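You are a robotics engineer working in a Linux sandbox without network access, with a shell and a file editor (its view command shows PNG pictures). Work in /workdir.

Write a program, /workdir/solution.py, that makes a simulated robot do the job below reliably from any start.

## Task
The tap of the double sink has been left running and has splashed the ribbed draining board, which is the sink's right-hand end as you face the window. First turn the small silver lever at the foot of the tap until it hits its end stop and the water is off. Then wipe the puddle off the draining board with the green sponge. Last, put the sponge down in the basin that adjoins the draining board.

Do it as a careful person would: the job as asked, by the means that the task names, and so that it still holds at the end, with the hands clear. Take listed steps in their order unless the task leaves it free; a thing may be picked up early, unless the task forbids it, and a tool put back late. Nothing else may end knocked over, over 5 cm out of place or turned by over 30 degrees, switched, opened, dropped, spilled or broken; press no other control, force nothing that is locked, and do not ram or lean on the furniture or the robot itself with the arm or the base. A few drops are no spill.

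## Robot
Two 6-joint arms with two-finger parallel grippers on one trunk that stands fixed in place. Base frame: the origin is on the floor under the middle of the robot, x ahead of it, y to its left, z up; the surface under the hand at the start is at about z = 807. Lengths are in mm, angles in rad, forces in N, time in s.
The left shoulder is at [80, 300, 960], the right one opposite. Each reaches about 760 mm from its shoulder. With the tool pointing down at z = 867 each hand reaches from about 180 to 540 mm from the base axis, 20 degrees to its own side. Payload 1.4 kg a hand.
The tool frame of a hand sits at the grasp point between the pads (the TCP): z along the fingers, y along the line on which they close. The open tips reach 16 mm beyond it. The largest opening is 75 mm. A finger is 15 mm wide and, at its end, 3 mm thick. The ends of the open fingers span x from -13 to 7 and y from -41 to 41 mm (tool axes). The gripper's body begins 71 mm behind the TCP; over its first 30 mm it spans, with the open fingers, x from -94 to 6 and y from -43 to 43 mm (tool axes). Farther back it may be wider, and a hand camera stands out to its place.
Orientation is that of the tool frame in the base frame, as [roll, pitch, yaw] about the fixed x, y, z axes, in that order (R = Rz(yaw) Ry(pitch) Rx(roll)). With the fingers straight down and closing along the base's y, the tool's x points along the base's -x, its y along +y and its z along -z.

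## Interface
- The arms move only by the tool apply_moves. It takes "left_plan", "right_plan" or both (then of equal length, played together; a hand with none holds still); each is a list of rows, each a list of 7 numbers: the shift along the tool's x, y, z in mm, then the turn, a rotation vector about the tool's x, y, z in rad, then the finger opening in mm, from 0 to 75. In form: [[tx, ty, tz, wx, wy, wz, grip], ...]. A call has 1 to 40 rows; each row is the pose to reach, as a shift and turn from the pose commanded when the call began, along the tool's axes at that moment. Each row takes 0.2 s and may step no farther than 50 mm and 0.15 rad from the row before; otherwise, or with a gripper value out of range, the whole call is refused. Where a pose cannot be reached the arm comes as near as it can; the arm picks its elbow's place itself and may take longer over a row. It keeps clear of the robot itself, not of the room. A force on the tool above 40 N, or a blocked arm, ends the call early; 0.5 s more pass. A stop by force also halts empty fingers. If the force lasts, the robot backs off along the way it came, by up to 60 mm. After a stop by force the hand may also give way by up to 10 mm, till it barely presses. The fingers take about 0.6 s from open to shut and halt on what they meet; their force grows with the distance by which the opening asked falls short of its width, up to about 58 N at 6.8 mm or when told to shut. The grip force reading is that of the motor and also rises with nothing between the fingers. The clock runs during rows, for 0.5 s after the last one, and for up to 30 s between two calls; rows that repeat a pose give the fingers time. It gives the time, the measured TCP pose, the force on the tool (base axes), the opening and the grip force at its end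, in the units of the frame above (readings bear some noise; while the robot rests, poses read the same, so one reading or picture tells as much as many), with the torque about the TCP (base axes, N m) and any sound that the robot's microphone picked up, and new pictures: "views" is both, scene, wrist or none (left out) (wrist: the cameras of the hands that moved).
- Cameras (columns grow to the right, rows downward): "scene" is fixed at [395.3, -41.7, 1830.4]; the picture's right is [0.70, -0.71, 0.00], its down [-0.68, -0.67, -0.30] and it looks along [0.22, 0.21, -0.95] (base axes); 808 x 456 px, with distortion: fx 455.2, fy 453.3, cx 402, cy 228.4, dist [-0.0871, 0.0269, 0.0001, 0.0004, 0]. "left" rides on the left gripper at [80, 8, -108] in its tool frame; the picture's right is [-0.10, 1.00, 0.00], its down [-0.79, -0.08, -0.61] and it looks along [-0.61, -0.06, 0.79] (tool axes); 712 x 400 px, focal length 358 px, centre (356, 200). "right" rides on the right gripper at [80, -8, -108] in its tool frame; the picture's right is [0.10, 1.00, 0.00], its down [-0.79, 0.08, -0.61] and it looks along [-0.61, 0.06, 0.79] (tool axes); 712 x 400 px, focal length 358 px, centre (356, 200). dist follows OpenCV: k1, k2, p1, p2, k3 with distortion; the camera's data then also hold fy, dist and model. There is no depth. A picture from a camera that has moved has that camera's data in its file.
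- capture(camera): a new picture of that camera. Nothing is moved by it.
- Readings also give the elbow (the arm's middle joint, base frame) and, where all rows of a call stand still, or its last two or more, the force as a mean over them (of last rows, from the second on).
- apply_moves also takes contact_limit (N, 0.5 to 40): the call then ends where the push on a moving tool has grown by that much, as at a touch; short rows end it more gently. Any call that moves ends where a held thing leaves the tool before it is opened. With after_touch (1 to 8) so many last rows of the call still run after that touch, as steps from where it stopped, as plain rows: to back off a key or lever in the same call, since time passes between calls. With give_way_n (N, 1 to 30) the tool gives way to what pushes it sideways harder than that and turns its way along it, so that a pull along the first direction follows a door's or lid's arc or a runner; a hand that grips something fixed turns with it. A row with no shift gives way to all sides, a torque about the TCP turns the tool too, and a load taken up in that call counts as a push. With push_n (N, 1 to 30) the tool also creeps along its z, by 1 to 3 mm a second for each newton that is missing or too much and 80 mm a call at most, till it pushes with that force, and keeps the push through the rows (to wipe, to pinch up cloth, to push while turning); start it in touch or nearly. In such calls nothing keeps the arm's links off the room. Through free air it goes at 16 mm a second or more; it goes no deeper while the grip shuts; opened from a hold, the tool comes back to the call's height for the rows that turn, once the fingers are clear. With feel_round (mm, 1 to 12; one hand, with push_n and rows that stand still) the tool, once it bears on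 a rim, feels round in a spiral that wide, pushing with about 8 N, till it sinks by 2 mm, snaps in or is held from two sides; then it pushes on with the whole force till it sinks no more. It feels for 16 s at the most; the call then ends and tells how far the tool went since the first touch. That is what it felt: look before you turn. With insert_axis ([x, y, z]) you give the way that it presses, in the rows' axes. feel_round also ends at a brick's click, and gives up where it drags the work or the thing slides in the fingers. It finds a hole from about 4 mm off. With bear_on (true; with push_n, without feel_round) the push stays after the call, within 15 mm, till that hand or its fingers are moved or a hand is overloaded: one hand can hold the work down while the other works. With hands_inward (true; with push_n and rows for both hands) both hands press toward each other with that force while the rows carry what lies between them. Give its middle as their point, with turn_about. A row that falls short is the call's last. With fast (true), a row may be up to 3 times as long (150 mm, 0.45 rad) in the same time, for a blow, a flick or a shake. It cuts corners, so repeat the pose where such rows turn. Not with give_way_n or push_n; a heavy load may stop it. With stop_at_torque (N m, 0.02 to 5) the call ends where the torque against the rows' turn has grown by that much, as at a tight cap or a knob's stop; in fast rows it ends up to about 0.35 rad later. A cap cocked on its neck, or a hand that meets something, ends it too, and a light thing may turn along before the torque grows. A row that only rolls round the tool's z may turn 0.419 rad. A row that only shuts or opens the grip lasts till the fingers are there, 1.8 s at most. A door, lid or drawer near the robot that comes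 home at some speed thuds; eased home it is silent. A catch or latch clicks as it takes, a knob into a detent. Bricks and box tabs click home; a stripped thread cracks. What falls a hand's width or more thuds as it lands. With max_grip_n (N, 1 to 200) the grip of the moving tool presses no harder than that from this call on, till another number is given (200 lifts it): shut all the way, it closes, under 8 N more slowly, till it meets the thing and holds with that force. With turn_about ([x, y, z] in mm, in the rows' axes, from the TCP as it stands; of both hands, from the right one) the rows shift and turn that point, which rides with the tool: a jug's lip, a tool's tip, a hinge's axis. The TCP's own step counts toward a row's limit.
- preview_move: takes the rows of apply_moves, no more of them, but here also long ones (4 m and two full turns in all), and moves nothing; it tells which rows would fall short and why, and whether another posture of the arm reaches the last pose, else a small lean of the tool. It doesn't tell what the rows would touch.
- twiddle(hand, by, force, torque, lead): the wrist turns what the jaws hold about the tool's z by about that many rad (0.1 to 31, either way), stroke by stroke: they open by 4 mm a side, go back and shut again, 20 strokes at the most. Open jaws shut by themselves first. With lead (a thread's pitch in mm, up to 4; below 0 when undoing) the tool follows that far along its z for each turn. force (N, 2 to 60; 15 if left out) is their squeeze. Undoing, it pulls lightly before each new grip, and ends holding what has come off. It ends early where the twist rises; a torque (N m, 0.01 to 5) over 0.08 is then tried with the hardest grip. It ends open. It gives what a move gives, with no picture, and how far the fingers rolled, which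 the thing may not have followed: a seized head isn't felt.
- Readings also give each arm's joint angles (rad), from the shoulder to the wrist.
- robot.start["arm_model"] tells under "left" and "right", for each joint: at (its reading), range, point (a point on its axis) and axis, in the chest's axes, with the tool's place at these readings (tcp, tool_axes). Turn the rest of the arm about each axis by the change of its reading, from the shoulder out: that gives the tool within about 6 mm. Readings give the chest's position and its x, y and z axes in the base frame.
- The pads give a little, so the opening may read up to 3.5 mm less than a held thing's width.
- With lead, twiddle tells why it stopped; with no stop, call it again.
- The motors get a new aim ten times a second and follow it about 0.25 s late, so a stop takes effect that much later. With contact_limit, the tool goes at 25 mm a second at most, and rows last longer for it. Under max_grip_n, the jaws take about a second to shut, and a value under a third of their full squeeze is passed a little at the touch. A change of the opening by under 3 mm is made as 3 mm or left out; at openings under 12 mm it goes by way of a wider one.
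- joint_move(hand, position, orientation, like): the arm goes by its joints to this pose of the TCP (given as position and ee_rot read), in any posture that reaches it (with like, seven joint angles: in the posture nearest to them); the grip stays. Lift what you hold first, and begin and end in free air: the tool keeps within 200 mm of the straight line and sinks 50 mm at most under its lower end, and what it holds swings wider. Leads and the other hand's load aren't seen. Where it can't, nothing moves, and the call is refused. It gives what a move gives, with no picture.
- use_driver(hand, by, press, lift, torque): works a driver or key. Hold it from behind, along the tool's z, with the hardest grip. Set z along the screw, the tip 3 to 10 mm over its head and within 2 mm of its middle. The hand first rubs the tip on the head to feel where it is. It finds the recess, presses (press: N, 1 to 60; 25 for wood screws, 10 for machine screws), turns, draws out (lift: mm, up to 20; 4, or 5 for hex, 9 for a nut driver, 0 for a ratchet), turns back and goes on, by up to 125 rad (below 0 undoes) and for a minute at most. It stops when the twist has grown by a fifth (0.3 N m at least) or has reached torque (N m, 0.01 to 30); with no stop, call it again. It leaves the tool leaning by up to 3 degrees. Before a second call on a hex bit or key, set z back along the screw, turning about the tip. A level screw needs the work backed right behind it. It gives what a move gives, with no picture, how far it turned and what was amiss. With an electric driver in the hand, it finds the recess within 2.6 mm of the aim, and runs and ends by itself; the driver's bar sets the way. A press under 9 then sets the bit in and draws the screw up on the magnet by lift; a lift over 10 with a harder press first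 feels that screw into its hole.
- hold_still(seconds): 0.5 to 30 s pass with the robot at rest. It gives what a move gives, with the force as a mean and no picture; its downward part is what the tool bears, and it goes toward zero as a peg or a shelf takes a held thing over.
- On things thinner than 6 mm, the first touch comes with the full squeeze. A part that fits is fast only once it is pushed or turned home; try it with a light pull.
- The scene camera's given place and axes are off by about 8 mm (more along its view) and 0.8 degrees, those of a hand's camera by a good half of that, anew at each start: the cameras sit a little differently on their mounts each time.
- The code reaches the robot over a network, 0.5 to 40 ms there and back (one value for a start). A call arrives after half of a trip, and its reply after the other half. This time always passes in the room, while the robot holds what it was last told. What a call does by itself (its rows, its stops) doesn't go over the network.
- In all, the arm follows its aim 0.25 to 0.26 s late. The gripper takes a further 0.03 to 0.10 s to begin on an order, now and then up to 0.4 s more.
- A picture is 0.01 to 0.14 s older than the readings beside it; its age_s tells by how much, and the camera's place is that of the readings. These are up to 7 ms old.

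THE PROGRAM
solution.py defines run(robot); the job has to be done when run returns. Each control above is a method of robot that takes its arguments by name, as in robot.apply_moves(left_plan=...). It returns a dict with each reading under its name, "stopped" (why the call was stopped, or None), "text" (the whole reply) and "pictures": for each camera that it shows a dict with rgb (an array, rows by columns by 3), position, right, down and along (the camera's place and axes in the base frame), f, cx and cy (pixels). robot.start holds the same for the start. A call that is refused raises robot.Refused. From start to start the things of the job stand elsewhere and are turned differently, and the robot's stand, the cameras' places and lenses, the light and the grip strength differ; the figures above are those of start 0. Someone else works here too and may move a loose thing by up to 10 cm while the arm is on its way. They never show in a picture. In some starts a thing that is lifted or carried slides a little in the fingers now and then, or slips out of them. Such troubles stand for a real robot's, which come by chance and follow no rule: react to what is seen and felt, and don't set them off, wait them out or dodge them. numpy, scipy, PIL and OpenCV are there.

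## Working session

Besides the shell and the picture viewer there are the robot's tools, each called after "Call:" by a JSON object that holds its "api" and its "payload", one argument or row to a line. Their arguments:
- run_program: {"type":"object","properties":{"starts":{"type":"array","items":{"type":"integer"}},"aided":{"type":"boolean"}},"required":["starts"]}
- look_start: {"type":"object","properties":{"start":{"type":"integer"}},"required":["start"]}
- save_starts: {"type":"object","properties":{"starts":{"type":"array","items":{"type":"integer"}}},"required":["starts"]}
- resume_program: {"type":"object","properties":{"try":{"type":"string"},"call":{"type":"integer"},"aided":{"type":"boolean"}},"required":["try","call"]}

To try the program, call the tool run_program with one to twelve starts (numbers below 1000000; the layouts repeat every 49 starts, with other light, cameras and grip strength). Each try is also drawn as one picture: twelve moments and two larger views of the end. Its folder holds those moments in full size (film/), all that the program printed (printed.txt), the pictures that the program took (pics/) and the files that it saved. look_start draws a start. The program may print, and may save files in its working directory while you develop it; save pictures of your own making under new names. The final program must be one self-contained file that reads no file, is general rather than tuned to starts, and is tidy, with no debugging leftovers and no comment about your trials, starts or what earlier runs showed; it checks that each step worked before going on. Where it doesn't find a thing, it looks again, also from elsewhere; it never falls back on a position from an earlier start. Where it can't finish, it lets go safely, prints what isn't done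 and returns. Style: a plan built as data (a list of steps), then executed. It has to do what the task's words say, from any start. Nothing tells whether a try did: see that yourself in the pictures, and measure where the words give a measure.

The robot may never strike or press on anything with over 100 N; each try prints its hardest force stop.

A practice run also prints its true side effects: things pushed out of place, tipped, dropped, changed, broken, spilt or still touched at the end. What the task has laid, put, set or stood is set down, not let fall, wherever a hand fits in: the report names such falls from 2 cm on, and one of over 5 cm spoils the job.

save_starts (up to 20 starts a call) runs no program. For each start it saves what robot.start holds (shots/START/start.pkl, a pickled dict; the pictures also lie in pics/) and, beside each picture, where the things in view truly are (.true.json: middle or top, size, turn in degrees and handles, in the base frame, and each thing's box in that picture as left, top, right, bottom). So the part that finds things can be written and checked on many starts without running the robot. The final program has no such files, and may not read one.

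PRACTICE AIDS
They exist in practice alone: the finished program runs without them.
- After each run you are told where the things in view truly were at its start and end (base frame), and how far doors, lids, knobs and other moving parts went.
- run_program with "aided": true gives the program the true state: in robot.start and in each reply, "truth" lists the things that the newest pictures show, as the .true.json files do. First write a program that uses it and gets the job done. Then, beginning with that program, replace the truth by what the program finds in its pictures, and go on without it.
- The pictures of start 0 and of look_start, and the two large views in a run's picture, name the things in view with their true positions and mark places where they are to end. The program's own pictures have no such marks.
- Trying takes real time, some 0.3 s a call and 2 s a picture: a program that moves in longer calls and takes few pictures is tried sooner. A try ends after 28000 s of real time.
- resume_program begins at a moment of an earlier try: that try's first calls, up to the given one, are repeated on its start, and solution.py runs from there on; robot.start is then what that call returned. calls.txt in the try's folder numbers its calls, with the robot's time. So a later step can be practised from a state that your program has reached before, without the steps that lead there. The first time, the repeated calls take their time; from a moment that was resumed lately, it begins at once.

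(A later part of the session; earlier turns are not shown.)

Call:
{"api": "run_program", "payload": {
  "starts": [23,44,1010,1011,1012,1013,1015,1016,1017,1018]
}}

```text
start 23: the program ran to its end; ended at 204 s after 141 calls; force stops 0; side effects: none; picture: runs/022_start23/film.png
truly, at the start (base frame, mm): tap lever middle [848.0, 225.0, 909.0], turned to 50.0 degrees (shut 0.0, open 50.0); sponge middle [640.0, -146.0, 866.0]; right sink top [591.0, 151.0, 684.0], turned 175.0 degrees; swivel spout middle [782.0, 266.0, 1100.0], turned to 0.0 degrees (shut -50.0, open 30.0)
truly, at the end (base frame, mm): tap lever middle [841.0, 225.0, 894.0], turned to -0.0 degrees (shut 0.0, open 50.0); sponge middle [646.0, 120.0, 701.0]; right sink top [591.0, 151.0, 684.0], turned 175.0 degrees
truly, parts that move: tap lever turns from 0 (shut) to 50 (open) degrees: 50 at the start, -0 to 50 on the way, -0 at the end; swivel spout turns from -50 (shut) to 30 (open) degrees: 0 at the start, 0 to 0 on the way, -0 at the end
The tap is off, the board is wiped and the sponge lies in the basin.

start 44: the program ran to its end; ended at 195 s after 123 calls; force stops 0; side effects: none; picture: runs/022_start44/film.png
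truly, at the start (base frame, mm): tap lever middle [802.0, 504.0, 903.0], turned to 50.0 degrees (shut 0.0, open 50.0); sponge middle [732.0, 162.0, 859.0]; right sink top [566.0, 380.0, 678.0], turned -173.0 degrees; curtain ring middle [368.0, -110.0, 762.0], slid to -0.0 (shut 0.0, open 5.0); soap bar middle [828.0, 394.0, 856.0], turned -168.0 degrees; soap dish middle [828.0, 394.0, 851.0], turned -173.0 degrees
truly, at the end (base frame, mm): tap lever middle [795.0, 503.0, 888.0], turned to -0.0 degrees (shut 0.0, open 50.0); sponge middle [626.0, 352.0, 694.0]; right sink top [566.0, 380.0, 678.0], turned -173.0 degrees; swivel spout middle [729.0, 530.0, 1093.0], turned to -0.0 degrees (shut -50.0, open 30.0)
truly, parts that move: tap lever turns from 0 (shut) to 50 (open) degrees: 50 at the start, -0 to 50 on the way, -0 at the end; curtain ring slides from 0 (shut) to 5 (open) mm: -0 at the start, -0 to -0 on the way, -0 at the end; swivel spout turns from -50 (shut) to 30 (open) degrees: 0 at the start, 0 to 0 on the way, -0 at the end
The tap is off, the board is wiped and the sponge lies in the basin.

start 1010: the program ran to its end; ended at 168 s after 110 calls; force stops 0; side effects: none; picture: runs/022_start1010/film.png
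truly, at the start (base frame, mm): tap lever middle [799.0, 184.0, 908.0], turned to 50.0 degrees (shut 0.0, open 50.0); sponge middle [701.0, -203.0, 865.0]; right sink top [551.0, 83.0, 683.0], turned -179.0 degrees; swivel spout middle [728.0, 217.0, 1099.0], turned to 0.0 degrees (shut -50.0, open 30.0); cutlery pot middle [563.0, 681.0, 921.0], turned -171.0 degrees
truly, at the end (base frame, mm): tap lever middle [792.0, 183.0, 893.0], turned to -0.0 degrees (shut 0.0, open 50.0); sponge middle [546.0, 87.0, 700.0]; right sink top [551.0, 83.0, 683.0], turned -179.0 degrees; cutlery pot middle [563.0, 681.0, 921.0], turned -171.0 degrees; swivel spout middle [728.0, 217.0, 1099.0], turned to -0.0 degrees (shut -50.0, open 30.0)
truly, parts that move: tap lever turns from 0 (shut) to 50 (open) degrees: 50 at the start, -0 to 50 on the way, -0 at the end; swivel spout turns from -50 (shut) to 30 (open) degrees: 0 at the start, 0 to 0 on the way, -0 at the end
The tap is off, the board is wiped and the sponge lies in the basin.

start 1011: the program ran to its end; ended at 203 s after 138 calls; force stops 0; side effects: none; picture: runs/022_start1011/film.png
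truly, at the start (base frame, mm): tap lever middle [832.0, 305.0, 892.0], turned to 50.0 degrees (shut 0.0, open 50.0); sponge middle [629.0, -107.0, 848.0]; right sink top [588.0, 198.0, 667.0], turned -177.0 degrees; swivel spout middle [761.0, 337.0, 1082.0], turned to 0.0 degrees (shut -50.0, open 30.0)
truly, at the end (base frame, mm): tap lever middle [826.0, 305.0, 877.0], turned to -0.0 degrees (shut 0.0, open 50.0); sponge middle [649.0, 160.0, 683.0]; right sink top [588.0, 198.0, 667.0], turned -177.0 degrees; swivel spout middle [761.0, 337.0, 1082.0], turned to -0.0 degrees (shut -50.0, open 30.0)
truly, parts that move: tap lever turns from 0 (shut) to 50 (open) degrees: 50 at the start, -0 to 50 on the way, -0 at the end; swivel spout turns from -50 (shut) to 30 (open) degrees: 0 at the start, 0 to 0 on the way, -0 at the end
Could not wipe the draining board: its check kept failing.
Not done: wipe the draining board, put the sponge in the basin, take the hands away

start 1012: the program ran to its end; ended at 183 s after 124 calls; force stops 0; side effects: none; picture: runs/022_start1012/film.png
truly, at the start (base frame, mm): tap lever middle [827.0, 313.0, 907.0], turned to 50.0 degrees (shut 0.0, open 50.0); sponge middle [633.0, -197.0, 863.0]; right sink top [577.0, 218.0, 682.0], turned -180.0 degrees; swivel spout middle [757.0, 348.0, 1097.0], turned to 0.0 degrees (shut -50.0, open 30.0)
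truly, at the end (base frame, mm): tap lever middle [820.0, 313.0, 892.0], turned to -0.0 degrees (shut 0.0, open 50.0); sponge middle [634.0, 177.0, 698.0]; right sink top [577.0, 218.0, 682.0], turned -180.0 degrees; swivel spout middle [757.0, 348.0, 1097.0], turned to -0.0 degrees (shut -50.0, open 30.0)
truly, parts that move: tap lever turns from 0 (shut) to 50 (open) degrees: 50 at the start, -0 to 50 on the way, -0 at the end; swivel spout turns from -50 (shut) to 30 (open) degrees: 0 at the start, 0 to 0 on the way, -0 at the end
The tap is off, the board is wiped and the sponge lies in the basin.

start 1013: the program ran to its end; ended at 159 s after 106 calls; force stops 0; side effects: none; picture: runs/022_start1013/film.png
truly, at the start (base frame, mm): tap lever middle [808.0, 258.0, 906.0], turned to 50.0 degrees (shut 0.0, open 50.0); sponge middle [635.0, -245.0, 862.0]; right sink top [566.0, 147.0, 681.0], turned -176.0 degrees; swivel spout middle [737.0, 288.0, 1096.0], turned to 0.0 degrees (shut -50.0, open 30.0)
truly, at the end (base frame, mm): tap lever middle [801.0, 258.0, 891.0], turned to -0.0 degrees (shut 0.0, open 50.0); sponge middle [561.0, 147.0, 697.0]; right sink top [566.0, 147.0, 681.0], turned -176.0 degrees; swivel spout middle [737.0, 288.0, 1096.0], turned to -0.0 degrees (shut -50.0, open 30.0)
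truly, parts that move: tap lever turns from 0 (shut) to 50 (open) degrees: 50 at the start, -0 to 50 on the way, -0 at the end; swivel spout turns from -50 (shut) to 30 (open) degrees: 0 at the start, 0 to 0 on the way, -0 at the end
The tap is off, the board is wiped and the sponge lies in the basin.

start 1015: the program ran to its end; ended at 186 s after 133 calls; force stops 0; side effects: none; picture: runs/022_start1015/film.png
truly, at the start (base frame, mm): tap lever middle [820.0, 451.0, 909.0], turned to 50.0 degrees (shut 0.0, open 50.0); sponge middle [542.0, -52.0, 865.0]; right sink top [581.0, 332.0, 684.0], turned -174.0 degrees; swivel spout middle [747.0, 479.0, 1099.0], turned to 0.0 degrees (shut -50.0, open 30.0); soap bar middle [843.0, 340.0, 862.0], turned -169.0 degrees; soap dish middle [843.0, 340.0, 857.0], turned -174.0 degrees
truly, at the end (base frame, mm): tap lever middle [813.0, 451.0, 894.0], turned to -0.0 degrees (shut 0.0, open 50.0); sponge middle [639.0, 293.0, 700.0]; right sink top [581.0, 332.0, 684.0], turned -174.0 degrees; swivel spout middle [747.0, 479.0, 1099.0], turned to -0.0 degrees (shut -50.0, open 30.0)
truly, parts that move: tap lever turns from 0 (shut) to 50 (open) degrees: 50 at the start, -0 to 50 on the way, -0 at the end; swivel spout turns from -50 (shut) to 30 (open) degrees: 0 at the start, 0 to 0 on the way, -0 at the end
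The tap is off, the board is wiped and the sponge lies in the basin.

start 1016: the program ran to its end; ended at 173 s after 124 calls; force stops 0; side effects: none; picture: runs/022_start1016/film.png
truly, at the start (base frame, mm): tap lever middle [835.0, 279.0, 907.0], turned to 50.0 degrees (shut 0.0, open 50.0); sponge middle [531.0, -215.0, 864.0]; right sink top [581.0, 196.0, 682.0], turned 177.0 degrees; swivel spout middle [767.0, 317.0, 1098.0], turned to 0.0 degrees (shut -50.0, open 30.0)
truly, at the end (base frame, mm): tap lever middle [828.0, 279.0, 892.0], turned to -0.0 degrees (shut 0.0, open 50.0); sponge middle [633.0, 156.0, 699.0]; right sink top [581.0, 196.0, 682.0], turned 177.0 degrees; swivel spout middle [767.0, 317.0, 1098.0], turned to -0.0 degrees (shut -50.0, open 30.0)
truly, parts that move: tap lever turns from 0 (shut) to 50 (open) degrees: 50 at the start, -0 to 50 on the way, -0 at the end; swivel spout turns from -50 (shut) to 30 (open) degrees: 0 at the start, 0 to 0 on the way, -0 at the end
The tap is off, the board is wiped and the sponge lies in the basin.

start 1017: the program ran to its end; ended at 166 s after 109 calls; force stops 0; side effects: none; picture: runs/022_start1017/film.png
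truly, at the start (base frame, mm): tap lever middle [780.0, 288.0, 896.0], turned to 50.0 degrees (shut 0.0, open 50.0); sponge middle [709.0, -141.0, 852.0]; right sink top [539.0, 172.0, 671.0], turned -175.0 degrees; swivel spout middle [707.0, 317.0, 1086.0], turned to 0.0 degrees (shut -50.0, open 30.0); soap bar middle [801.0, 177.0, 849.0], turned -170.0 degrees; soap dish middle [801.0, 177.0, 844.0], turned -175.0 degrees
truly, at the end (base frame, mm): tap lever middle [773.0, 287.0, 881.0], turned to -0.0 degrees (shut 0.0, open 50.0); sponge middle [539.0, 163.0, 687.0]; right sink top [539.0, 172.0, 671.0], turned -175.0 degrees; swivel spout middle [707.0, 317.0, 1086.0], turned to -0.0 degrees (shut -50.0, open 30.0)
truly, parts that move: tap lever turns from 0 (shut) to 50 (open) degrees: 50 at the start, -0 to 50 on the way, -0 at the end; swivel spout turns from -50 (shut) to 30 (open) degrees: 0 at the start, 0 to 0 on the way, -0 at the end
The tap is off, the board is wiped and the sponge lies in the basin.

start 1018: the program ran to its end; ended at 175 s after 122 calls; force stops 0; side effects: none; picture: runs/022_start1018/film.png
truly, at the start (base frame, mm): tap lever middle [802.0, 290.0, 900.0], turned to 50.0 degrees (shut 0.0, open 50.0); sponge middle [504.0, -170.0, 857.0]; right sink top [553.0, 195.0, 675.0], turned 180.0 degrees; swivel spout middle [733.0, 325.0, 1091.0], turned to 0.0 degrees (shut -50.0, open 30.0); soap bar middle [815.0, 177.0, 853.0], turned -175.0 degrees; soap dish middle [815.0, 177.0, 848.0], turned 180.0 degrees
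truly, at the end (base frame, mm): tap lever middle [795.0, 290.0, 885.0], turned to -0.0 degrees (shut 0.0, open 50.0); sponge middle [609.0, 157.0, 692.0]; right sink top [553.0, 195.0, 675.0], turned 180.0 degrees; swivel spout middle [733.0, 325.0, 1091.0], turned to -0.0 degrees (shut -50.0, open 30.0)
truly, parts that move: tap lever turns from 0 (shut) to 50 (open) degrees: 50 at the start, -0 to 50 on the way, -0 at the end; swivel spout turns from -50 (shut) to 30 (open) degrees: 0 at the start, 0 to 0 on the way, -0 at the end
The tap is off, the board is wiped and the sponge lies in the basin.
```

```bash
cd /workdir/dev; python sm.py '022*'
```

```text
== 1010 tap -18,-9,7,49,.41; tap -5,-2,-0,50,.41; lever n12 f4 a0; stream-0.02; pud -104,-258,46,.10; spo 142,-290,19,136,.90; DRAGr -74,-11,0,48; v9:2,-6,5,.04,.98; v10:2,-3,-1,.09,.98; spo 62,-304,19,-45,.92; TAKEr 38,-52; v13:-6,17,0,.42,.98; v14:3,-2,-2,-0,.97; wet 0,0,0; LAYr -10,-10,-150,39; spo -4,4,-147,39,.94
== 1011 tap 7,17,-8,50,.38; tap -5,-1,-1,50,.43; lever n13 f5 a1; stream-0.016; pud -110,-252,46,.14; spo 25,-304,18,126,.98; DRAGr -70,27,0,48; v9:-3,-1,6,.70,.98; v10:1,-0,-1,-0,.98; spo -46,-276,18,124,.97; TAKEl 44,-18; v13:-5,7,6,-0,.96; v14:1,-1,-1,.31,.97; ![87s] l the held thing left the tool; the commande; ![102s] l the held thing left the tool; the command; ![116s] l the held thing left the tool; the command; ![134s] l the held thing left the tool; the command; ![149s] l the held thing left the tool; the command; ![168s] l the held thing left the tool; the command; ![181s] l the held thing left the tool; the command; LAYl 50,-40,-150,-13
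== 1012 tap 7,2,-5,50,.38; tap -4,1,-0,51,.39; lever n14 f4 a0; stream-0.003; pud -104,-258,46,.14; spo 56,-416,18,-31,.97; TAKEr 44,-42; v9:-28,-0,9,-2,.97; spo 56,-416,18,-31,.97; TAKEr 38,-42; v11:-1,-1,1,-2,.97; v12:2,-3,-2,-0,.97; wet 0,0,0; LAYr -108,-338,18,-24; spo -104,-339,18,-24,.95; TAKEl 38,20; v24:-9,3,7,-1,.96; v25:2,1,-1,-0,.97; LAYl 50,-40,-150,-11; spo 58,-41,-147,-10,.93
== 1013 tap 23,-11,-12,49,.42; tap -4,1,-1,50,.40; lever n19 f4 a0; stream-0.015; pud -104,-256,46,.13; spo 44,-398,18,140,.96; TAKEr 44,-45; v9:-37,9,10,-1,.99; spo 44,-398,18,140,.96; TAKEr 44,-46; v11:-1,-1,1,-1,.97; v12:2,-3,-2,-0,.96; wet 0,0,0; LAYr -10,-10,-150,43; spo -4,0,-147,42,.98
== 1015 tap 4,-1,-10,49,.43; tap -2,3,-0,50,.45; lever n19 f4 a0; stream-0.018; pud -104,-252,42,.10; pud -108,-260,42,.17; spo -75,-375,18,22,.97; TAKEr 44,-5; v10:-9,-7,5,.44,.97; v11:2,-2,-2,-0,.97; ![72s] r the held thing left the tool; the commande; wet 0,0,.05; LAYr -108,-338,18,7; spo -103,-341,18,8,.97; TAKEl 30,43; v23:-8,-3,6,-0,.97; v24:-1,1,0,.01,.97; ![163s] l the held thing left the tool; the command; LAYl 50,-40,-150,-1; spo 56,-42,-147,180,.95
== 1016 tap -4,-1,-12,50,.43; tap -4,0,-0,50,.43; lever n16 f4 a-0; stream-0.028; pud -102,-256,46,.12; spo -29,-411,18,-14,.97; TAKEr 30,-25; v9:-8,2,6,-1,.97; v10:2,-1,-2,.04,.97; ![62s] r the held thing left the tool; the commande; wet 0,0,0; LAYr -108,-338,18,-26; spo -107,-339,18,-25,.96; TAKEl 38,23; v22:-11,5,10,-1,.96; v23:1,1,-1,-0,.97; LAYl 50,-40,-150,-14; spo 55,-37,-147,-14,.97
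== 1017 tap 9,-6,-0,48,.43; tap 4,3,-1,51,.43; lever n13 f5 a0; stream-0.029; pud -104,-258,46,.14; spo 144,-327,18,56,.96; DRAGr -73,-18,0,48; v9:-9,-5,10,-0,.98; v10:3,-2,-0,.17,.98; spo 69,-345,18,55,.94; TAKEr 44,42; v13:-3,-3,-5,-0,.99; v14:2,4,-3,.20,.97; wet 0,0,0; LAYr -10,-10,-150,45; spo -2,-10,-147,45,.94
== 1018 tap -7,2,-18,49,.36; tap -2,-1,-2,50,.38; lever n16 f4 a-0; stream-0.01; pud -106,-256,46,.12; spo -47,-363,18,165,.97; TAKEr 30,-32; v9:-17,1,8,.17,.99; v10:3,-1,-1,-0,.97; ![61s] r the held thing left the tool; the commande; wet 0,0,0; LAYr -108,-338,18,-27; spo -107,-341,18,154,.95; TAKEl 38,23; v22:-11,8,8,-1,.97; v23:3,-0,-1,-1,.96; LAYl 50,-40,-150,-14; spo 59,-38,-147,-13,.96
== 23 tap 29,-14,8,47,.40; tap -3,-0,-2,50,.42; lever n17 f4 a-0; stream-0.012; pud -106,-266,46,.13; spo 73,-302,18,81,.94; DRAGr -99,10,0,48; v9:-20,0,7,.10,.97; v10:0,0,-0,-0,.97; spo -31,-306,18,76,.93; TAKEr 30,58; v13:-0,-3,-0,.03,.97; v14:0,0,-0,.48,.97; ![90s] r the held thing left the tool; the commande; wet 0,0,0; LAYr -108,-338,18,-33; spo -101,-346,18,-33,.95; TAKEl 44,17; v26:-8,18,7,-1,.96; v27:2,1,-1,-0,.96; LAYl 50,-40,-150,-16; spo 55,-35,-147,163,.94
== 44 tap 30,1,-11,50,.37; tap -7,-0,2,50,.40; lever n13 f4 a0; stream-0.014; pud -106,-254,46,.12; spo 139,-238,19,-12,.94; DRAGl -74,-11,0,55; v9:-9,8,7,.78,.98; v10:3,-0,-2,-0,.98; spo 60,-234,19,-9,.94; TAKEl 38,4; v13:-10,-4,2,-0,.99; v14:4,-2,-2,-0,.97; wet 0,0,0; LAYl 50,-40,-150,5; spo 58,-20,-148,29,.69; spo 0; spo 58,73,-148,7,.08; spo 61,-39,-146,6,.97
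```

```bash
cd /workdir/dev && ls && wc -l p*.py dbg.py && cat p4_arm.py
```

```text
core0.py
dbg.py
ed.py
env.py
fake.py
fing.py
lg.py
lib.py
lint.py
lv.py
mk.sh
mos.py
mv.py
old_pinch_job.txt
p1_geo.py
p2_see.py
p3_tap.py
p3b_water.py
p4_arm.py
p5_job.py
reg.py
sinks.pkl
sm.py
sm.sh
t1.py
t10.py
t11.py
t12.py
t13.py
t14.py
t15.py
t16.py
t2.py
t3.py
t4.py
t5.py
t6.py
t7.py
t8.py
t9.py
wv.py
x1.py
x2.py
x3.py
x4.py
  150 p1_geo.py
  153 p2_see.py
  198 p3_tap.py
   58 p3b_water.py
  179 p4_arm.py
  504 p5_job.py
   21 dbg.py
 1263 total
# ---------------------------------------------------------------- the arms

Posture = namedtuple("Posture", "angles axes points margin")


def posture(side, pose):
    """The six joints' angles and axes, a point on each, and how far (about mm) the arm is from its limits."""
    base, centre, fingers = SHOULDER[side], pose.to_world(WRIST_IN_TOOL), pose.axes[:, 2]
    outward = unit((centre - base) * [1, 1, 0])
    across = np.array([-outward[1], outward[0], 0])

    def direction(angle):
        return np.sin(angle) * outward + np.cos(angle) * Z

    pitch = np.arctan2(fingers @ outward, fingers[2])
    swing = direction(pitch + np.pi / 2)
    shoulder, wrist = base + SHOULDER_LINK * outward, centre - WRIST_LINK * direction(pitch)
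    span = length(wrist - shoulder)
    bend = np.arccos((np.clip(span, 20, LONGEST_SPAN) ** 2 - UPPER_ARM ** 2 - FOREARM ** 2) / (2 * UPPER_ARM * FOREARM))
    lean = (np.arctan2((wrist - shoulder) @ outward, wrist[2] - shoulder[2])
            - np.arctan2(FOREARM * np.sin(bend), UPPER_ARM + FOREARM * np.cos(bend)))
    roll = -np.arctan2(swing @ pose.axes[:, 1], swing @ pose.axes[:, 0])
    angles = np.array([bearing(outward), lean, bend, wrap(pitch - lean - bend), -np.arcsin(fingers @ across), roll])
    spare = np.minimum(JOINT_RANGES[:, 1] - angles, angles - JOINT_RANGES[:, 0]).min()
    return Posture(angles, np.array([Z, across, across, across, swing, fingers]),
                   np.array([base, shoulder, shoulder + UPPER_ARM * direction(lean), wrist, centre, centre]),
                   min(LONGEST_SPAN - span, 200 * spare))


def bent(pose, joints, angles):
    """The tool's pose after each joint has turned on by its angle."""
    for bend, point in zip(turn(joints.axes * angles[:, None])[::-1], joints.points[::-1]):
        pose = Pose(point + bend @ (pose.at - point), bend @ pose.axes)
    return pose


class Arm:
    """One arm, moved by poses in the room.

    The hand is not quite where the motors say. What its camera finds out about that is kept as
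    slack in the three wrist joints and an offset; they turn a pose as read into one in the room.
    """

    def __init__(self, robot, side):
        self.robot, self.side = robot, side
        self.slack, self.offset = np.zeros(3), np.zeros(3)
        self._note(robot.start)
        self.sent, self.grip = self.read, OPEN
        self.mount = find_camera_mount(robot.start["pictures"][side], self.read)

    def _note(self, reply):
        angles = reply[f"{self.side}_ee_rot"]
        self.read = Pose(np.array(reply[f"{self.side}_position"], float),
                         Rotation.from_euler("xyz", angles).as_matrix())
        self.opening, self.squeeze = reply[f"{self.side}_opening"], reply[f"{self.side}_grip_force"]

    def in_room(self, pose):
        return bent(pose, posture(self.side, pose), np.r_[0, 0, 0, self.slack]).shifted(self.offset)

    def command_for(self, pose):
        command = pose
        for _ in range(2):
            command = pose.carrying(self.in_room(command).inverse().carrying(command))
        return command

    @property
    def pose(self):
        return self.in_room(self.read)

    @property
    def aim(self):
        return self.in_room(self.sent)

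    def margin(self, *poses):
        return min(posture(self.side, self.command_for(pose)).margin for pose in poses)

    def outward(self, point):
        return bearing(point - self.offset - SHOULDER[self.side])

    def pressing(self, pose, force):
        """The aim with which the soft joints, held back at the pose, exert this force there."""
        joints = posture(self.side, self._within_reach(self.command_for(pose)))
        torques = np.cross(joints.axes, pose.at - self.offset - joints.points) @ force
        return bent(pose.shifted(-self.offset), joints, torques / JOINT_STIFFNESS).shifted(self.offset)

    def picture(self):
        reply = self.robot.capture(camera=self.side)
        DBG_TRUTH(reply)
        return reply["pictures"][self.side]

    def look(self, sink, doubt=1.5 * DEG):
        """A view from the hand's camera, after its straight edges have corrected the wrist's slack."""
        view = View(self.picture(), self.pose.carrying(self.mount))
        view.hidden = finger_cover(view, self.pose, self.opening)
        if doubt:
            axes = posture(self.side, self.read).axes[3:]
            self.slack = self.slack + np.linalg.solve(axes.T, find_lean(view, sink, doubt))
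            DBG('slack', self.slack / DEG)
            view.camera = self.pose.carrying(self.mount)
        DBG_VIEW(self, view)
        return view

    def move(self, *poses, grip=None, step=30.0, rest=1, **options):
        """Goes through the poses on straight lines. False if the robot stopped on the way."""
        self.grip = self.grip if grip is None else grip
        straight = in_steps(self.sent, map(self.command_for, poses), step, 0.11)
        path = in_steps(self.sent, map(self._within_reach, straight), 45, 0.14)
        path += (path[-1:] or [self.sent]) * rest
        for first in range(0, len(path), 40):
            part = path[first:first + 40]
            local = [self.sent.inverse().carrying(pose) for pose in part]
            plan = [np.r_[at, Rotation.from_matrix(axes).as_rotvec(), self.grip].tolist() for at, axes in local]
            reply = self.robot.apply_moves(**{f"{self.side}_plan": plan}, **options)
            self._note(reply)
            self.sent = self.read if reply["stopped"] else part[-1]
            DBG_MOVE(self, reply)
            if reply["stopped"]:
                return False
        return True

    def line_up(self, goal):
        """Nudges the hand sideways till the goal lies midway between the fingers."""
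        for _ in range(6):
            miss = (goal.at - self.pose.at) @ goal.axes[:, 1]
            if abs(miss) < 2 or not self.move(self.aim.shifted(0.8 * miss * goal.axes[:, 1]), step=5):
                break

    def ease_to(self, goal):
        """Arrives in ever shorter legs, each of which allows for the lag that friction left in the last."""
        start = self.pose
        for share in (0.35, 0.8, 1.0, 1.0, 1.0):
            lag = self.sent.at - self.read.at
            if length(goal.at - self.pose.at) < 3.5 or length(lag) > 30:
                break
            if not self.move(Pose(start.toward(goal, share).at + lag, goal.axes), step=10):
                return False
        return True

    def bear_down(self, pose, force):
        """Lowers the hand till something carries the force. Gives the pose at that height, or None."""
        self.ease_to(pose)
        for _ in range(4):
            self.move(self.pressing(pose, -force * Z), step=8)
            sunk = pose.at[2] - self.pose.at[2]
            pose = pose.shifted(-sunk * Z)
            if sunk < 4:
                return pose
        return None

    def slide(self, start, shift, force):
        """Moves the sponge under the hand sideways while bearing down on it."""
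        push = force * (SPONGE_FRICTION * unit(shift) - Z)
        return self.move(*(self.pressing(start.shifted(share * shift), push) for share in np.linspace(0, 1, 4)), step=9)

    def back_off(self, distance):
        self.move(self.aim.shifted(-distance * self.aim.axes[:, 2]), step=15)

    def cover(self, view):
        """The part of another camera's picture that this arm fills."""
        cover = np.zeros(view.rgb.shape[:2], np.uint8)
        joints = posture(self.side, self.read).points[1:5] + self.offset
        chain = segments(np.vstack([joints, self.pose.to_world([(-44, 0, -80), (-20, 0, -40)])]), 20)
        for centre, radius in [(point, 62) for point in chain[:, 1]] + [(self.pose.to_world(self.mount.at), 30)]:
            depth = view.camera.to_local(centre)[2]
            if depth > radius:
                cv2.circle(cover, np.rint(view.pixels(centre)).astype(int).tolist(),
                           round(radius * view.focal[0] / depth), 1, -1)
        return cover > 0

    def _within_reach(self, pose):
        """A row that fell short would lose track of the command, so the joints' ranges are kept beforehand."""
        wanted = posture(self.side, pose)
        if wanted.margin > 0:
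            return pose
        now = posture(self.side, self.sent)
        DBG_IF(wanted.margin < -10, '  drawn in', -round(wanted.margin))
        return bent(self.sent, now, np.clip(wanted.angles, *JOINT_RANGES.T) - now.angles)
```

```bash
cd /workdir/dev && cat p5_job.py
```

```text
# ---------------------------------------------------------------- the robot at the sink

Hold = namedtuple("Hold", "arm tool")  # the tool's pose is in the sponge's frame
Drag = namedtuple("Drag", "hold shift")

PARKED = {"left": Pose(np.array([340.0, 340.0, 1000.0]), hand_axes(0, 58 * DEG)),
          "right": Pose(np.array([340.0, -400.0, 1000.0]), hand_axes(0, 58 * DEG))}
GRASPS = [Pose(np.array([-back, 0, 16 * np.cos(tilt * DEG) - 6]), hand_axes(0, tilt * DEG))
          for back, tilt in ((0, 30), (0, 38), (0, 18), (4, 44), (0, 5), (14, 44))]
HOVER_HEIGHTS = (65, 38)


def above(pose, height):
    """The pose drawn back along the fingers till it is so much higher."""
    return pose.shifted(height / pose.axes[2, 2] * pose.axes[:, 2])


class Job:
    """What is known about the sink and the sponge, and the moves that several steps share."""

    def __init__(self, robot):
        self.robot = robot
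        self.arms = self.left, self.right = Arm(robot, "left"), Arm(robot, "right")
        self.sink = self.puddle = self.hold = None
        self.lever_found = self.sponge_laid = False
        self.lever_stops = self.wipes = 0
        self.false_leads = []  # where the sponge seemed to be, but a close look didn't find it

    # Moving about

    def at_sink(self, x, y, z, heading, tilt):
        return self.sink.carrying(Pose(np.array([x, y, z], float), hand_axes(heading * DEG, tilt * DEG)))

    def on_board(self, point):
        x, y, _ = self.sink.to_local(point)
        return BOARD_X[0] <= x <= BOARD_X[1] and BOARD_Y[0] <= y <= BOARD_Y[1]

    def is_clear(self, pose):
        """Whether the hand's body and camera keep off the board, the basin's walls and the spout."""
        corners = self.sink.to_local(pose.to_world(HAND_CORNERS))
        heights = corners[:, 2]
        beyond = np.abs(corners[:, :2]) - [BASIN_HALF_X, RIGHT_BASIN_Y[1]] + BASIN_CORNER
        from_wall = BASIN_CORNER - length(np.maximum(beyond, 0)) + BASIN_TAPER * heights
        free = (heights > 10) | (heights > 10 - BASIN_DEPTH) & (from_wall > 25)
        from_spout = length((corners[:, None] - np.linspace(SPOUT_MOUTH, TAP_FOOT, 8))[..., :2])
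        return free.all() and from_spout.min() > 50

    def fits(self, arm, *poses, spare=8):
        return all(self.is_clear(pose) and arm.margin(pose) > spare for pose in poses)

    def travel(self, arm, goal, **options):
        """Up till the hand is clear of all that lies on the board, across, and down to the goal."""
        def raised(pose):
            lowest = pose.to_world(np.vstack([HAND_CORNERS, TIP_IN_TOOL]))[:, 2].min()
            return pose.shifted(max(self.sink.at[2] + (42 if self.hold else 55) - lowest, 0) * Z)

        way, shoulder = [raised(arm.aim), raised(goal)], SHOULDER[arm.side] + arm.offset
        if not self.hold:  # swinging round with the arm drawn in keeps it away from the spout
            near, far = sorted(way, key=lambda pose: length((pose.at - shoulder)[:2]))
            swing = turn((arm.outward(far.at) - arm.outward(near.at)) * Z)
            way.insert(1, Pose(shoulder + swing @ (near.at - shoulder), swing @ near.axes))
        arm.move(*way, goal, step=20 if self.hold else 30, **options)
        if length(arm.sent.at - arm.read.at) > 35:  # in free air, so the command was cut short
            arm.sent = arm.read

    def park(self, *arms):
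        for arm in arms:
            if length(arm.sent.at - PARKED[arm.side].at) > 5:
                self.travel(arm, arm.in_room(PARKED[arm.side]), grip=OPEN)

    # Looking

    def scene_view(self):
        reply = self.robot.capture(camera="scene")
        view = View(reply["pictures"]["scene"])
        view.hidden = self.left.cover(view) | self.right.cover(view)
        DBG_TRUTH(reply)
        DBG_VIEW(None, view)
        return view

    def viewpoint(self, arm, target):
        """A pose, as steep as can be, from which the target shows above the fingers; or None."""
        for tilt, distance in product((10, 20, 30, 40), (320, 380, 450)):
            axes = hand_axes(arm.outward(target), tilt * DEG)
            pose = Pose(target - axes @ (arm.mount.at + distance * turn(-25 * DEG * Y) @ Z), axes)
            if pose.at[2] > self.sink.at[2] + 80 and self.fits(arm, pose):
                return pose
        return None

    def views_of(self, *targets):
        """The scene camera's view, then each free hand's views of the targets (sink frame)."""
        free = [arm for arm in self.arms if not self.hold or arm is not self.hold.arm]
        self.park(*free)
        yield self.scene_view()
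        for target, arm in product(self.sink.to_world(targets), free):
            pose = self.viewpoint(arm, target)
            if pose:
                self.park(*(other for other in free if other is not arm))
                self.travel(arm, pose)
                view = arm.look(self.sink)
                view.hidden |= self.other(arm).cover(view)
                yield view

    def other(self, arm):
        return self.left if arm is self.right else self.right

    def locate_sponge(self):
        best, best_match = None, 0.5
        for view in self.views_of((-80, -330, 0), (0, 0, -BASIN_DEPTH), (100, -330, 0), (0, -550, 0)):
            sponge, match = find_sponge(view, self.sink)
            DBG('sponge', sponge and self.sink.to_local(sponge.at), sponge and sponge.heading / DEG, match)
            if sponge:
                match -= 0.1 * sum(alike(sponge, lead, 12) for lead in self.false_leads)
            if match > best_match:
                best, best_match = sponge, match
            if match > 0.85:
                break
        if not best:
            raise Unfinished("the sponge is nowhere to be seen")
        return best

    def home_in(self, hold, sponge):
        """Brings the hand close to its place on the sponge and corrects the arm by what its camera sees.

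        Gives the sponge's pose, or None if it may have been moved meanwhile.
        """
        arm = hold.arm
        self.park(self.other(arm))
        self.travel(arm, above(sponge.carrying(hold.tool), HOVER_HEIGHTS[0]), grip=OPEN)
        for height, doubt, most in zip(HOVER_HEIGHTS, (2.5 * DEG, 1.5 * DEG), (22, 12)):
            if not arm.move(above(sponge.carrying(hold.tool), height), step=15):
                return None
            seen, match = find_sponge_again(arm.look(self.sink, doubt), self.sink, sponge, 15)
            DBG('  hand sees', seen and seen.at - sponge.at, seen and wrap(seen.heading - sponge.heading, np.pi) / DEG, match)
            if match < 0.8 or not alike(seen, sponge, 2.5 * most):
                self.false_leads.append(sponge)
                return None
            arm.offset = arm.offset + sponge.at - seen.at
            if not alike(seen, sponge, most):
                return None
            sponge = Pose(sponge.at, seen.axes)
        return sponge

    def has_sponge(self):
        """Whether the sponge is still felt and seen between the fingers. If not, they open."""
        if self.hold:
            arm = self.hold.arm
            view = arm.look(self.sink, 0)
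            between = arm.pose.to_world(grid(np.arange(-5, 16, 2), np.arange(-10, 11, 2), [5])[:, :, 0])
            DBG('  holding?', arm.squeeze, view.sample(green_mask(view, PALE_GREEN), between).mean())
            if arm.squeeze < 1.5 or view.sample(green_mask(view, PALE_GREEN), between).mean() < 0.4:
                self.hold = None
                arm.move(arm.pose, grip=OPEN, rest=2)
                arm.back_off(50)
        return self.hold is not None

    # Handling the sponge

    def grasps(self, sponge, spare=8):
        """The holds by which the sponge can be taken, each with the sponge's frame turned to suit it."""
        for tool, arm, end in product(GRASPS, self.arms, (0, np.pi)):
            frame = lying(sponge.at, sponge.heading + end)
            pose = frame.carrying(tool)
            if (abs(wrap(frame.heading - arm.outward(sponge.at))) < 100 * DEG and self.fits(arm, pose, spare=spare)
                    and self.fits(arm, *(above(pose, height) for height in HOVER_HEIGHTS), spare=spare - 20)):
                yield Hold(arm, tool), frame

    def take(self, hold, sponge):
        DBG('TAKE', hold.arm.side, hold.tool.at, np.arccos(-hold.tool.axes[2, 2]) / DEG, wrap(sponge.heading - hold.arm.outward(sponge.at)) / DEG)
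        sponge = self.home_in(hold, sponge)
        if not sponge:
            return
        arm, grasp = hold.arm, sponge.carrying(hold.tool)
        arm.line_up(grasp)
        if arm.ease_to(grasp):
            arm.move(grip=SPONGE_GRIP, rest=4, max_grip_n=200)
            self.hold = hold
            arm.move(arm.aim.shifted(40 * Z), step=12)

    def lay(self, place):
        """Sets the sponge down and lets go. False if it was lost or didn't come to rest."""
        arm, goal = self.hold.arm, place.carrying(self.hold.tool)
        DBG('LAY', arm.side, self.sink.to_local(place.at), place.heading / DEG)
        self.park(self.other(arm))
        self.travel(arm, goal.shifted(30 * Z))
        if not self.has_sponge() or not arm.bear_down(goal.shifted(-3 * Z), LAY_FORCE):
            return False
        arm.move(Pose(arm.pose.at, goal.axes), step=10)
        arm.move(grip=OPEN, rest=3)
        self.hold = None
        arm.move(arm.aim.shifted(50 * Z), step=12)
        return True

    def handover_place(self, serves):
        """The nearest place on the board from which the sponge can be taken by a hold that serves."""
        arm, tool = self.hold
        spots = self.sink.to_world(grid(np.linspace(*BOARD_X, 9), np.linspace(*BOARD_Y, 5), [SPONGE_REST]).reshape(-1, 3))
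        middle = self.sink.to_world([-100, np.mean(BOARD_Y), 0])
        for spare, spot in product((35, 15), sorted(spots, key=lambda spot: length(spot - middle))):
            for swerve in (0, 25, -25, 50, -50, 75, -75):
                place = lying(spot, arm.outward(spot) + swerve * DEG)
                if self.fits(arm, place.carrying(tool), spare=15) and any(
                        serves(hold) for hold, _ in self.grasps(place, spare)):
                    return place
        raise Unfinished("no hand can take the sponge to where it is needed")

    def fingertip_on(self, arm, sponge, way):
        """The pose in which the shut fingers' tip bears on the sponge's trailing edge, or None.

        The hand lies on its side, which keeps its camera off the board and lets it reach farther.
        """
        behind = 1 / (np.abs(way @ sponge.axes) / (SPONGE_SIZE / 2 - 9)).max()
        tip = sponge.at - behind * way + (half_height(sponge) - 2) * Z
        for tilt in (48, 55, 61, 66, 69):
            axes = hand_axes(arm.outward(sponge.at), tilt * DEG, (85 if arm is self.left else -85) * DEG)
            pose = Pose(tip - axes @ TIP_IN_TOOL, axes)
            if self.fits(arm, pose, spare=4):
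                return pose
        return None

    def plan_topple(self, sponge):
        """The pull that lays a sponge which stands on edge flat again."""
        way = -sponge.axes[:, 2]
        for arm in sorted(self.arms, key=lambda arm: length(sponge.at - SHOULDER[arm.side])):
            pose = self.fingertip_on(arm, sponge, way)
            if pose:
                return Drag(Hold(arm, sponge.inverse().carrying(pose)), 45 * way)
        raise Unfinished("the sponge stands on edge out of reach")

    def plan_drag(self, sponge):
        """The shortest pull that brings the sponge into a hand's reach."""
        pulls = []
        for swerve, arm in product((0, 20, -20, 40, -40, 60, -60, 80, -80), self.arms):
            way = -turn((arm.outward(sponge.at) + swerve * DEG) * Z) @ X
            pose = self.fingertip_on(arm, sponge, way)
            if pose:
                pulls.append((arm, way, pose))
        pulls.sort(key=lambda pull: round(pull[2].axes[2, 2], 2))  # the steepest hand first
        best, best_gain = None, 15
        for distance, (arm, way, pose) in product(range(50, 400, 25), pulls):
            end = sponge.shifted(distance * way)
            if self.on_board(end.at) and self.fits(arm, pose.shifted(distance * way)):
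                drag = Drag(Hold(arm, sponge.inverse().carrying(pose)), distance * way)
                if any(self.grasps(end, 28)):
                    return drag
                if -drag.shift[0] > best_gain:
                    best, best_gain = drag, -drag.shift[0]
        if not best:
            raise Unfinished("the sponge lies out of reach")
        return best

    def drag(self, sponge, hold, shift):
        DBG('DRAG', hold.arm.side, shift, np.arccos(-hold.tool.axes[2, 2]) / DEG)
        sponge = self.home_in(hold, sponge)
        if not sponge:
            return
        arm, top = hold.arm, sponge.carrying(hold.tool)
        arm.move(top.shifted(30 * Z), grip=0, rest=2, step=15)
        pose = arm.bear_down(top, DRAG_FORCE)
        legs = round(length(shift) / 35)
        for leg in range(legs if pose else 0):
            if not arm.slide(pose.shifted(leg / legs * shift), shift / legs, DRAG_FORCE) or arm.pose.at[2] < pose.at[2] - 14:
                break
        DBG_LOOK(self, arm)
        arm.move(Pose(arm.pose.at + 45 * Z, top.axes), step=10)

    def fetch(self, serves, prefers=bool):
        """Gets the sponge into a hold that serves, pulling it closer or changing hands if need be."""
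        for _ in range(14):
            if self.has_sponge():
                if serves(self.hold):
                    return
                self.lay(self.handover_place(serves))
                continue
            sponge = self.locate_sponge()
            grasps = sorted(self.grasps(sponge), key=lambda grasp: (not serves(grasp[0]), not prefers(grasp[0])))
            if is_on_edge(sponge):
                self.drag(sponge, *self.plan_topple(sponge))
            elif grasps:
                self.take(*grasps[0])
            else:
                self.drag(sponge, *self.plan_drag(sponge))
        raise Unfinished("the sponge could not be taken")

    def lanes(self, hold):
        """Tool poses at the start of strokes along the ribs that cover the puddle, with the stroke; or None."""
        middle, radius, _ = self.puddle
        heading = hold.arm.outward(self.sink.to_world(middle))
        first, last = middle[1] - radius - 20, min(middle[1] + radius + 10, RIGHT_BASIN_Y[0] - 22)
        xs = middle[0] + np.linspace(-1, 1, int(radius / 20) + 1) * (radius - 10)
        starts = [lying(self.sink.to_world([x, first, SPONGE_REST]), heading).carrying(hold.tool) for x in xs]
        stroke = (last - first) * self.sink.axes[:, 1]
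        return (starts, stroke) if self.fits(hold.arm, *starts, *(start.shifted(stroke) for start in starts)) else None

    def basin_place(self, hold):
        """Where the sponge can be laid on the basin's floor from this hold, or None."""
        for y, x in product((-40, -10, -60), (50, 20, 80, -10, -40, -70)):
            spot = self.sink.to_world([x, y, SPONGE_SIZE[2] / 2 - BASIN_DEPTH])
            place = lying(spot, hold.arm.outward(spot))
            pose = place.carrying(hold.tool)
            if self.fits(hold.arm, pose, spare=12) and self.fits(hold.arm, *(pose.shifted(z * Z) for z in range(30, 220, 30)), spare=-5):
                return place
        return None


# ---------------------------------------------------------------- the steps

def survey(job):
    """Lifts both hands, finds the sink, and lets each hand's camera find its bearings."""
    job.sink = find_sink(View(job.robot.capture(camera="scene")["pictures"]["scene"]))
    DBG_N[1:] = [tuple(job.sink)]
    for arm in job.arms:
        arm.move(arm.aim.shifted(30 * Z), arm.in_room(PARKED[arm.side]))
        arm.mount = arm.mount or find_camera_mount(arm.picture(), arm.read)
        if job.sink and arm.mount:
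            arm.look(job.sink, 4 * DEG)


def surveyed(job):
    return job.sink and job.left.mount and job.right.mount


def seek_lever(job):
    """Looks at the tap from afar and again from close by. Where both agree, they correct the arms."""
    arm = job.left

    def look_from(station):
        arm.move(job.at_sink(*station), grip=50)
        return find_tap(arm.look(job.sink), job.sink)

    arm.move(job.at_sink(*BEFORE_TAP))
    for station in TAP_STATIONS:
        arm.offset = np.zeros(3)
        far = look_from(station)
        if far is not None:
            arm.offset = -far
            near = look_from(CLOSE_TO_TAP)
            if near is not None and length(near) < 18:
                job.right.offset = arm.offset = arm.offset - near
                job.lever_found = True
                return


def lever_is_found(job):
    return job.lever_found


def on_lever(job, angle, axes):
    """The tool's pose with the backs of its nearly shut fingers lying on the lever's end."""
    end = LEVER_PIVOT + turn(angle * Y) @ [-LEVER_LENGTH, 0, LEVER_THICKNESS / 2]
    return job.sink.carrying(Pose(end - axes @ FINGER_BACKS, axes))


def push_lever_down(job, axes):
    """Follows the lever's arc with just the force that keeps it going. True if it ends at the stop."""
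    arm, angles = job.left, np.arange(-30, 70, 5) * DEG
    heights = [on_lever(job, angle, axes).at[2] for angle in angles]
    angle, force, stalls = LEVER_TRAVEL, LEAST_LEVER_FORCE, 0
    while stalls < 3:
        ahead = np.clip(angle - (6 + 0.6 * force) * DEG, 0, LEVER_TRAVEL)
        push = -force * job.sink.axes @ turn(min(ahead, 15 * DEG) * Y) @ Z
        aim = arm.pressing(on_lever(job, ahead, axes).shifted(HAND_FLEX * push), push)
        if force > MOST_LEVER_FORCE or angle < -12 * DEG or not arm.move(aim, step=10):
            return False
        before, angle = angle, np.interp(arm.pose.at[2] + HAND_FLEX * force, heights, angles)
        DBG('lever', force, angle / DEG, (arm.pose.at - on_lever(job, angle, axes).at) @ arm.pose.axes, turn_between(job.sink.axes @ axes, arm.pose.axes) / DEG)
        stuck = before - angle < 1.2 * DEG
        stalls = stalls + 1 if stuck and angle < 7 * DEG else 0
        force += 0.9 if stuck else -0.9 if before - angle > 12 * DEG and force > LEAST_LEVER_FORCE else 0
    return True


def turn_lever(job):
    """Comes in level, under the spout and to the right of the water, and turns the lever down."""
    arm = job.left
    choices = [hand_axes(heading * DEG, tilt * DEG) for heading in (20, 15, 10, 5, 0) for tilt in (90, 95)]
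    axes = max(choices, key=lambda axes: min(arm.margin(on_lever(job, LEVER_TRAVEL, axes)), 6))
    over = on_lever(job, LEVER_TRAVEL, axes).shifted(10 * Z)
    before = over.shifted(-40 * over.axes[:, 2] + 8 * Z)
    if job.sink.to_local(arm.pose.at)[0] < 0:
        arm.move(job.at_sink(*BEFORE_TAP), job.at_sink(*CLOSE_TO_TAP))
    if arm.move(before, step=15, grip=LEVER_GRIP) and arm.ease_to(over):
        arm.line_up(over)
        job.lever_stops += push_lever_down(job, axes)
        DBG_LOOK(job, arm)
    arm.move(arm.pose.shifted(12 * Z), step=20)
    arm.back_off(60)
    arm.move(job.at_sink(*BEFORE_TAP))
    job.park(arm)


def water_is_off(job):
    """A bright line that outlasts a second push to the stop is a reflection."""
    return job.lever_stops > 1 or job.lever_stops and stream_strength(job.scene_view(), job.sink) < 0.025


def seek_puddle(job):
    for view in job.views_of((-90, -300, 0), (90, -330, 0)):
        puddle = find_puddle(view, job.sink)
        if not job.puddle or puddle.contrast > job.puddle.contrast:
            job.puddle = puddle
        if puddle.contrast > 0.1:
            break


def puddle_is_found(job):
    return job.puddle.contrast > 0.05


def take_sponge(job):
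    job.fetch(job.lanes, prefers=job.basin_place)


def wipe(job):
    take_sponge(job)
    arm, (starts, stroke) = job.hold.arm, job.lanes(job.hold)
    job.park(job.other(arm))
    for start in starts:
        job.travel(arm, start.shifted(25 * Z))
        pose = job.has_sponge() and arm.bear_down(start, WIPE_FORCE)
        if not (pose and arm.slide(pose, stroke, WIPE_FORCE) and arm.slide(pose.shifted(stroke), -stroke, WIPE_FORCE)):
            return
        arm.move(Pose(arm.pose.at + 25 * Z, start.axes), step=12)
    job.wipes += 1


def board_is_dry(job):
    """Holds the sponge aside and looks. Small dim patches that outlast more wiping are reflections."""
    if not (job.has_sponge() and job.wipes):
        return False
    arm, tool = job.hold
    for x in (-120, -180, -240):
        spot = job.sink.to_world([x, -470, SPONGE_REST] if arm is job.right else [-240, x + 200, SPONGE_REST])
        aside = lying(spot, arm.outward(spot)).carrying(tool).shifted(30 * Z)
        if job.fits(arm, aside):
            job.travel(arm, aside)
            break
    for view in job.views_of(job.puddle.middle):
        share = wet_share(view, job.sink, job.puddle)
        if share is not None:
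            return share < np.interp(job.wipes, [1, 2, 3], [0.03, 0.25, 0.4])
    return job.wipes > 1


def lay_in_basin(job):
    job.fetch(job.basin_place)
    job.sponge_laid = job.lay(job.basin_place(job.hold))


def sponge_is_in_basin(job):
    if not job.sponge_laid:
        return False
    sponge = job.locate_sponge()
    return job.sink.to_local(sponge.at)[2] < -BASIN_DEPTH / 2 and not is_on_edge(sponge)


def withdraw(job):
    job.park(*job.arms)


def hands_are_clear(job):
    return all(length(arm.read.at - PARKED[arm.side].at) < 40 for arm in job.arms)


Step = namedtuple("Step", "name act check tries")

PLAN = [
    Step("find the sink", survey, surveyed, 3),
    Step("find the lever", seek_lever, lever_is_found, 2),
    Step("turn the tap off", turn_lever, water_is_off, 4),
    Step("find the puddle", seek_puddle, puddle_is_found, 2),
    Step("take the sponge", take_sponge, Job.has_sponge, 2),
    Step("wipe the draining board", wipe, board_is_dry, 4),
    Step("put the sponge in the basin", lay_in_basin, sponge_is_in_basin, 3),
    Step("take the hands away", withdraw, hands_are_clear, 2),
]


def let_go(job):
    """Sets down what is still held, if it can, and takes the hands away."""
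    if job.hold:
        job.lay(job.basin_place(job.hold) or job.handover_place(bool))
    if job.sink and not job.hold:
        withdraw(job)


def run(robot):
    job = Job(robot)
    for index, step in enumerate(PLAN):
        try:
            for _ in range(step.tries):
                DBG('STEP', step.name)
                step.act(job)
                if step.check(job):
                    break
            else:
                raise Unfinished("its check kept failing")
        except (Unfinished, robot.Refused) as trouble:
            print(f"Could not {step.name}: {trouble}.")
            print("Not done:", ", ".join(rest.name for rest in PLAN[index:]))
            with suppress(Unfinished, robot.Refused):
                let_go(job)
            return
    print("The tap is off, the board is wiped and the sponge lies in the basin.")
```

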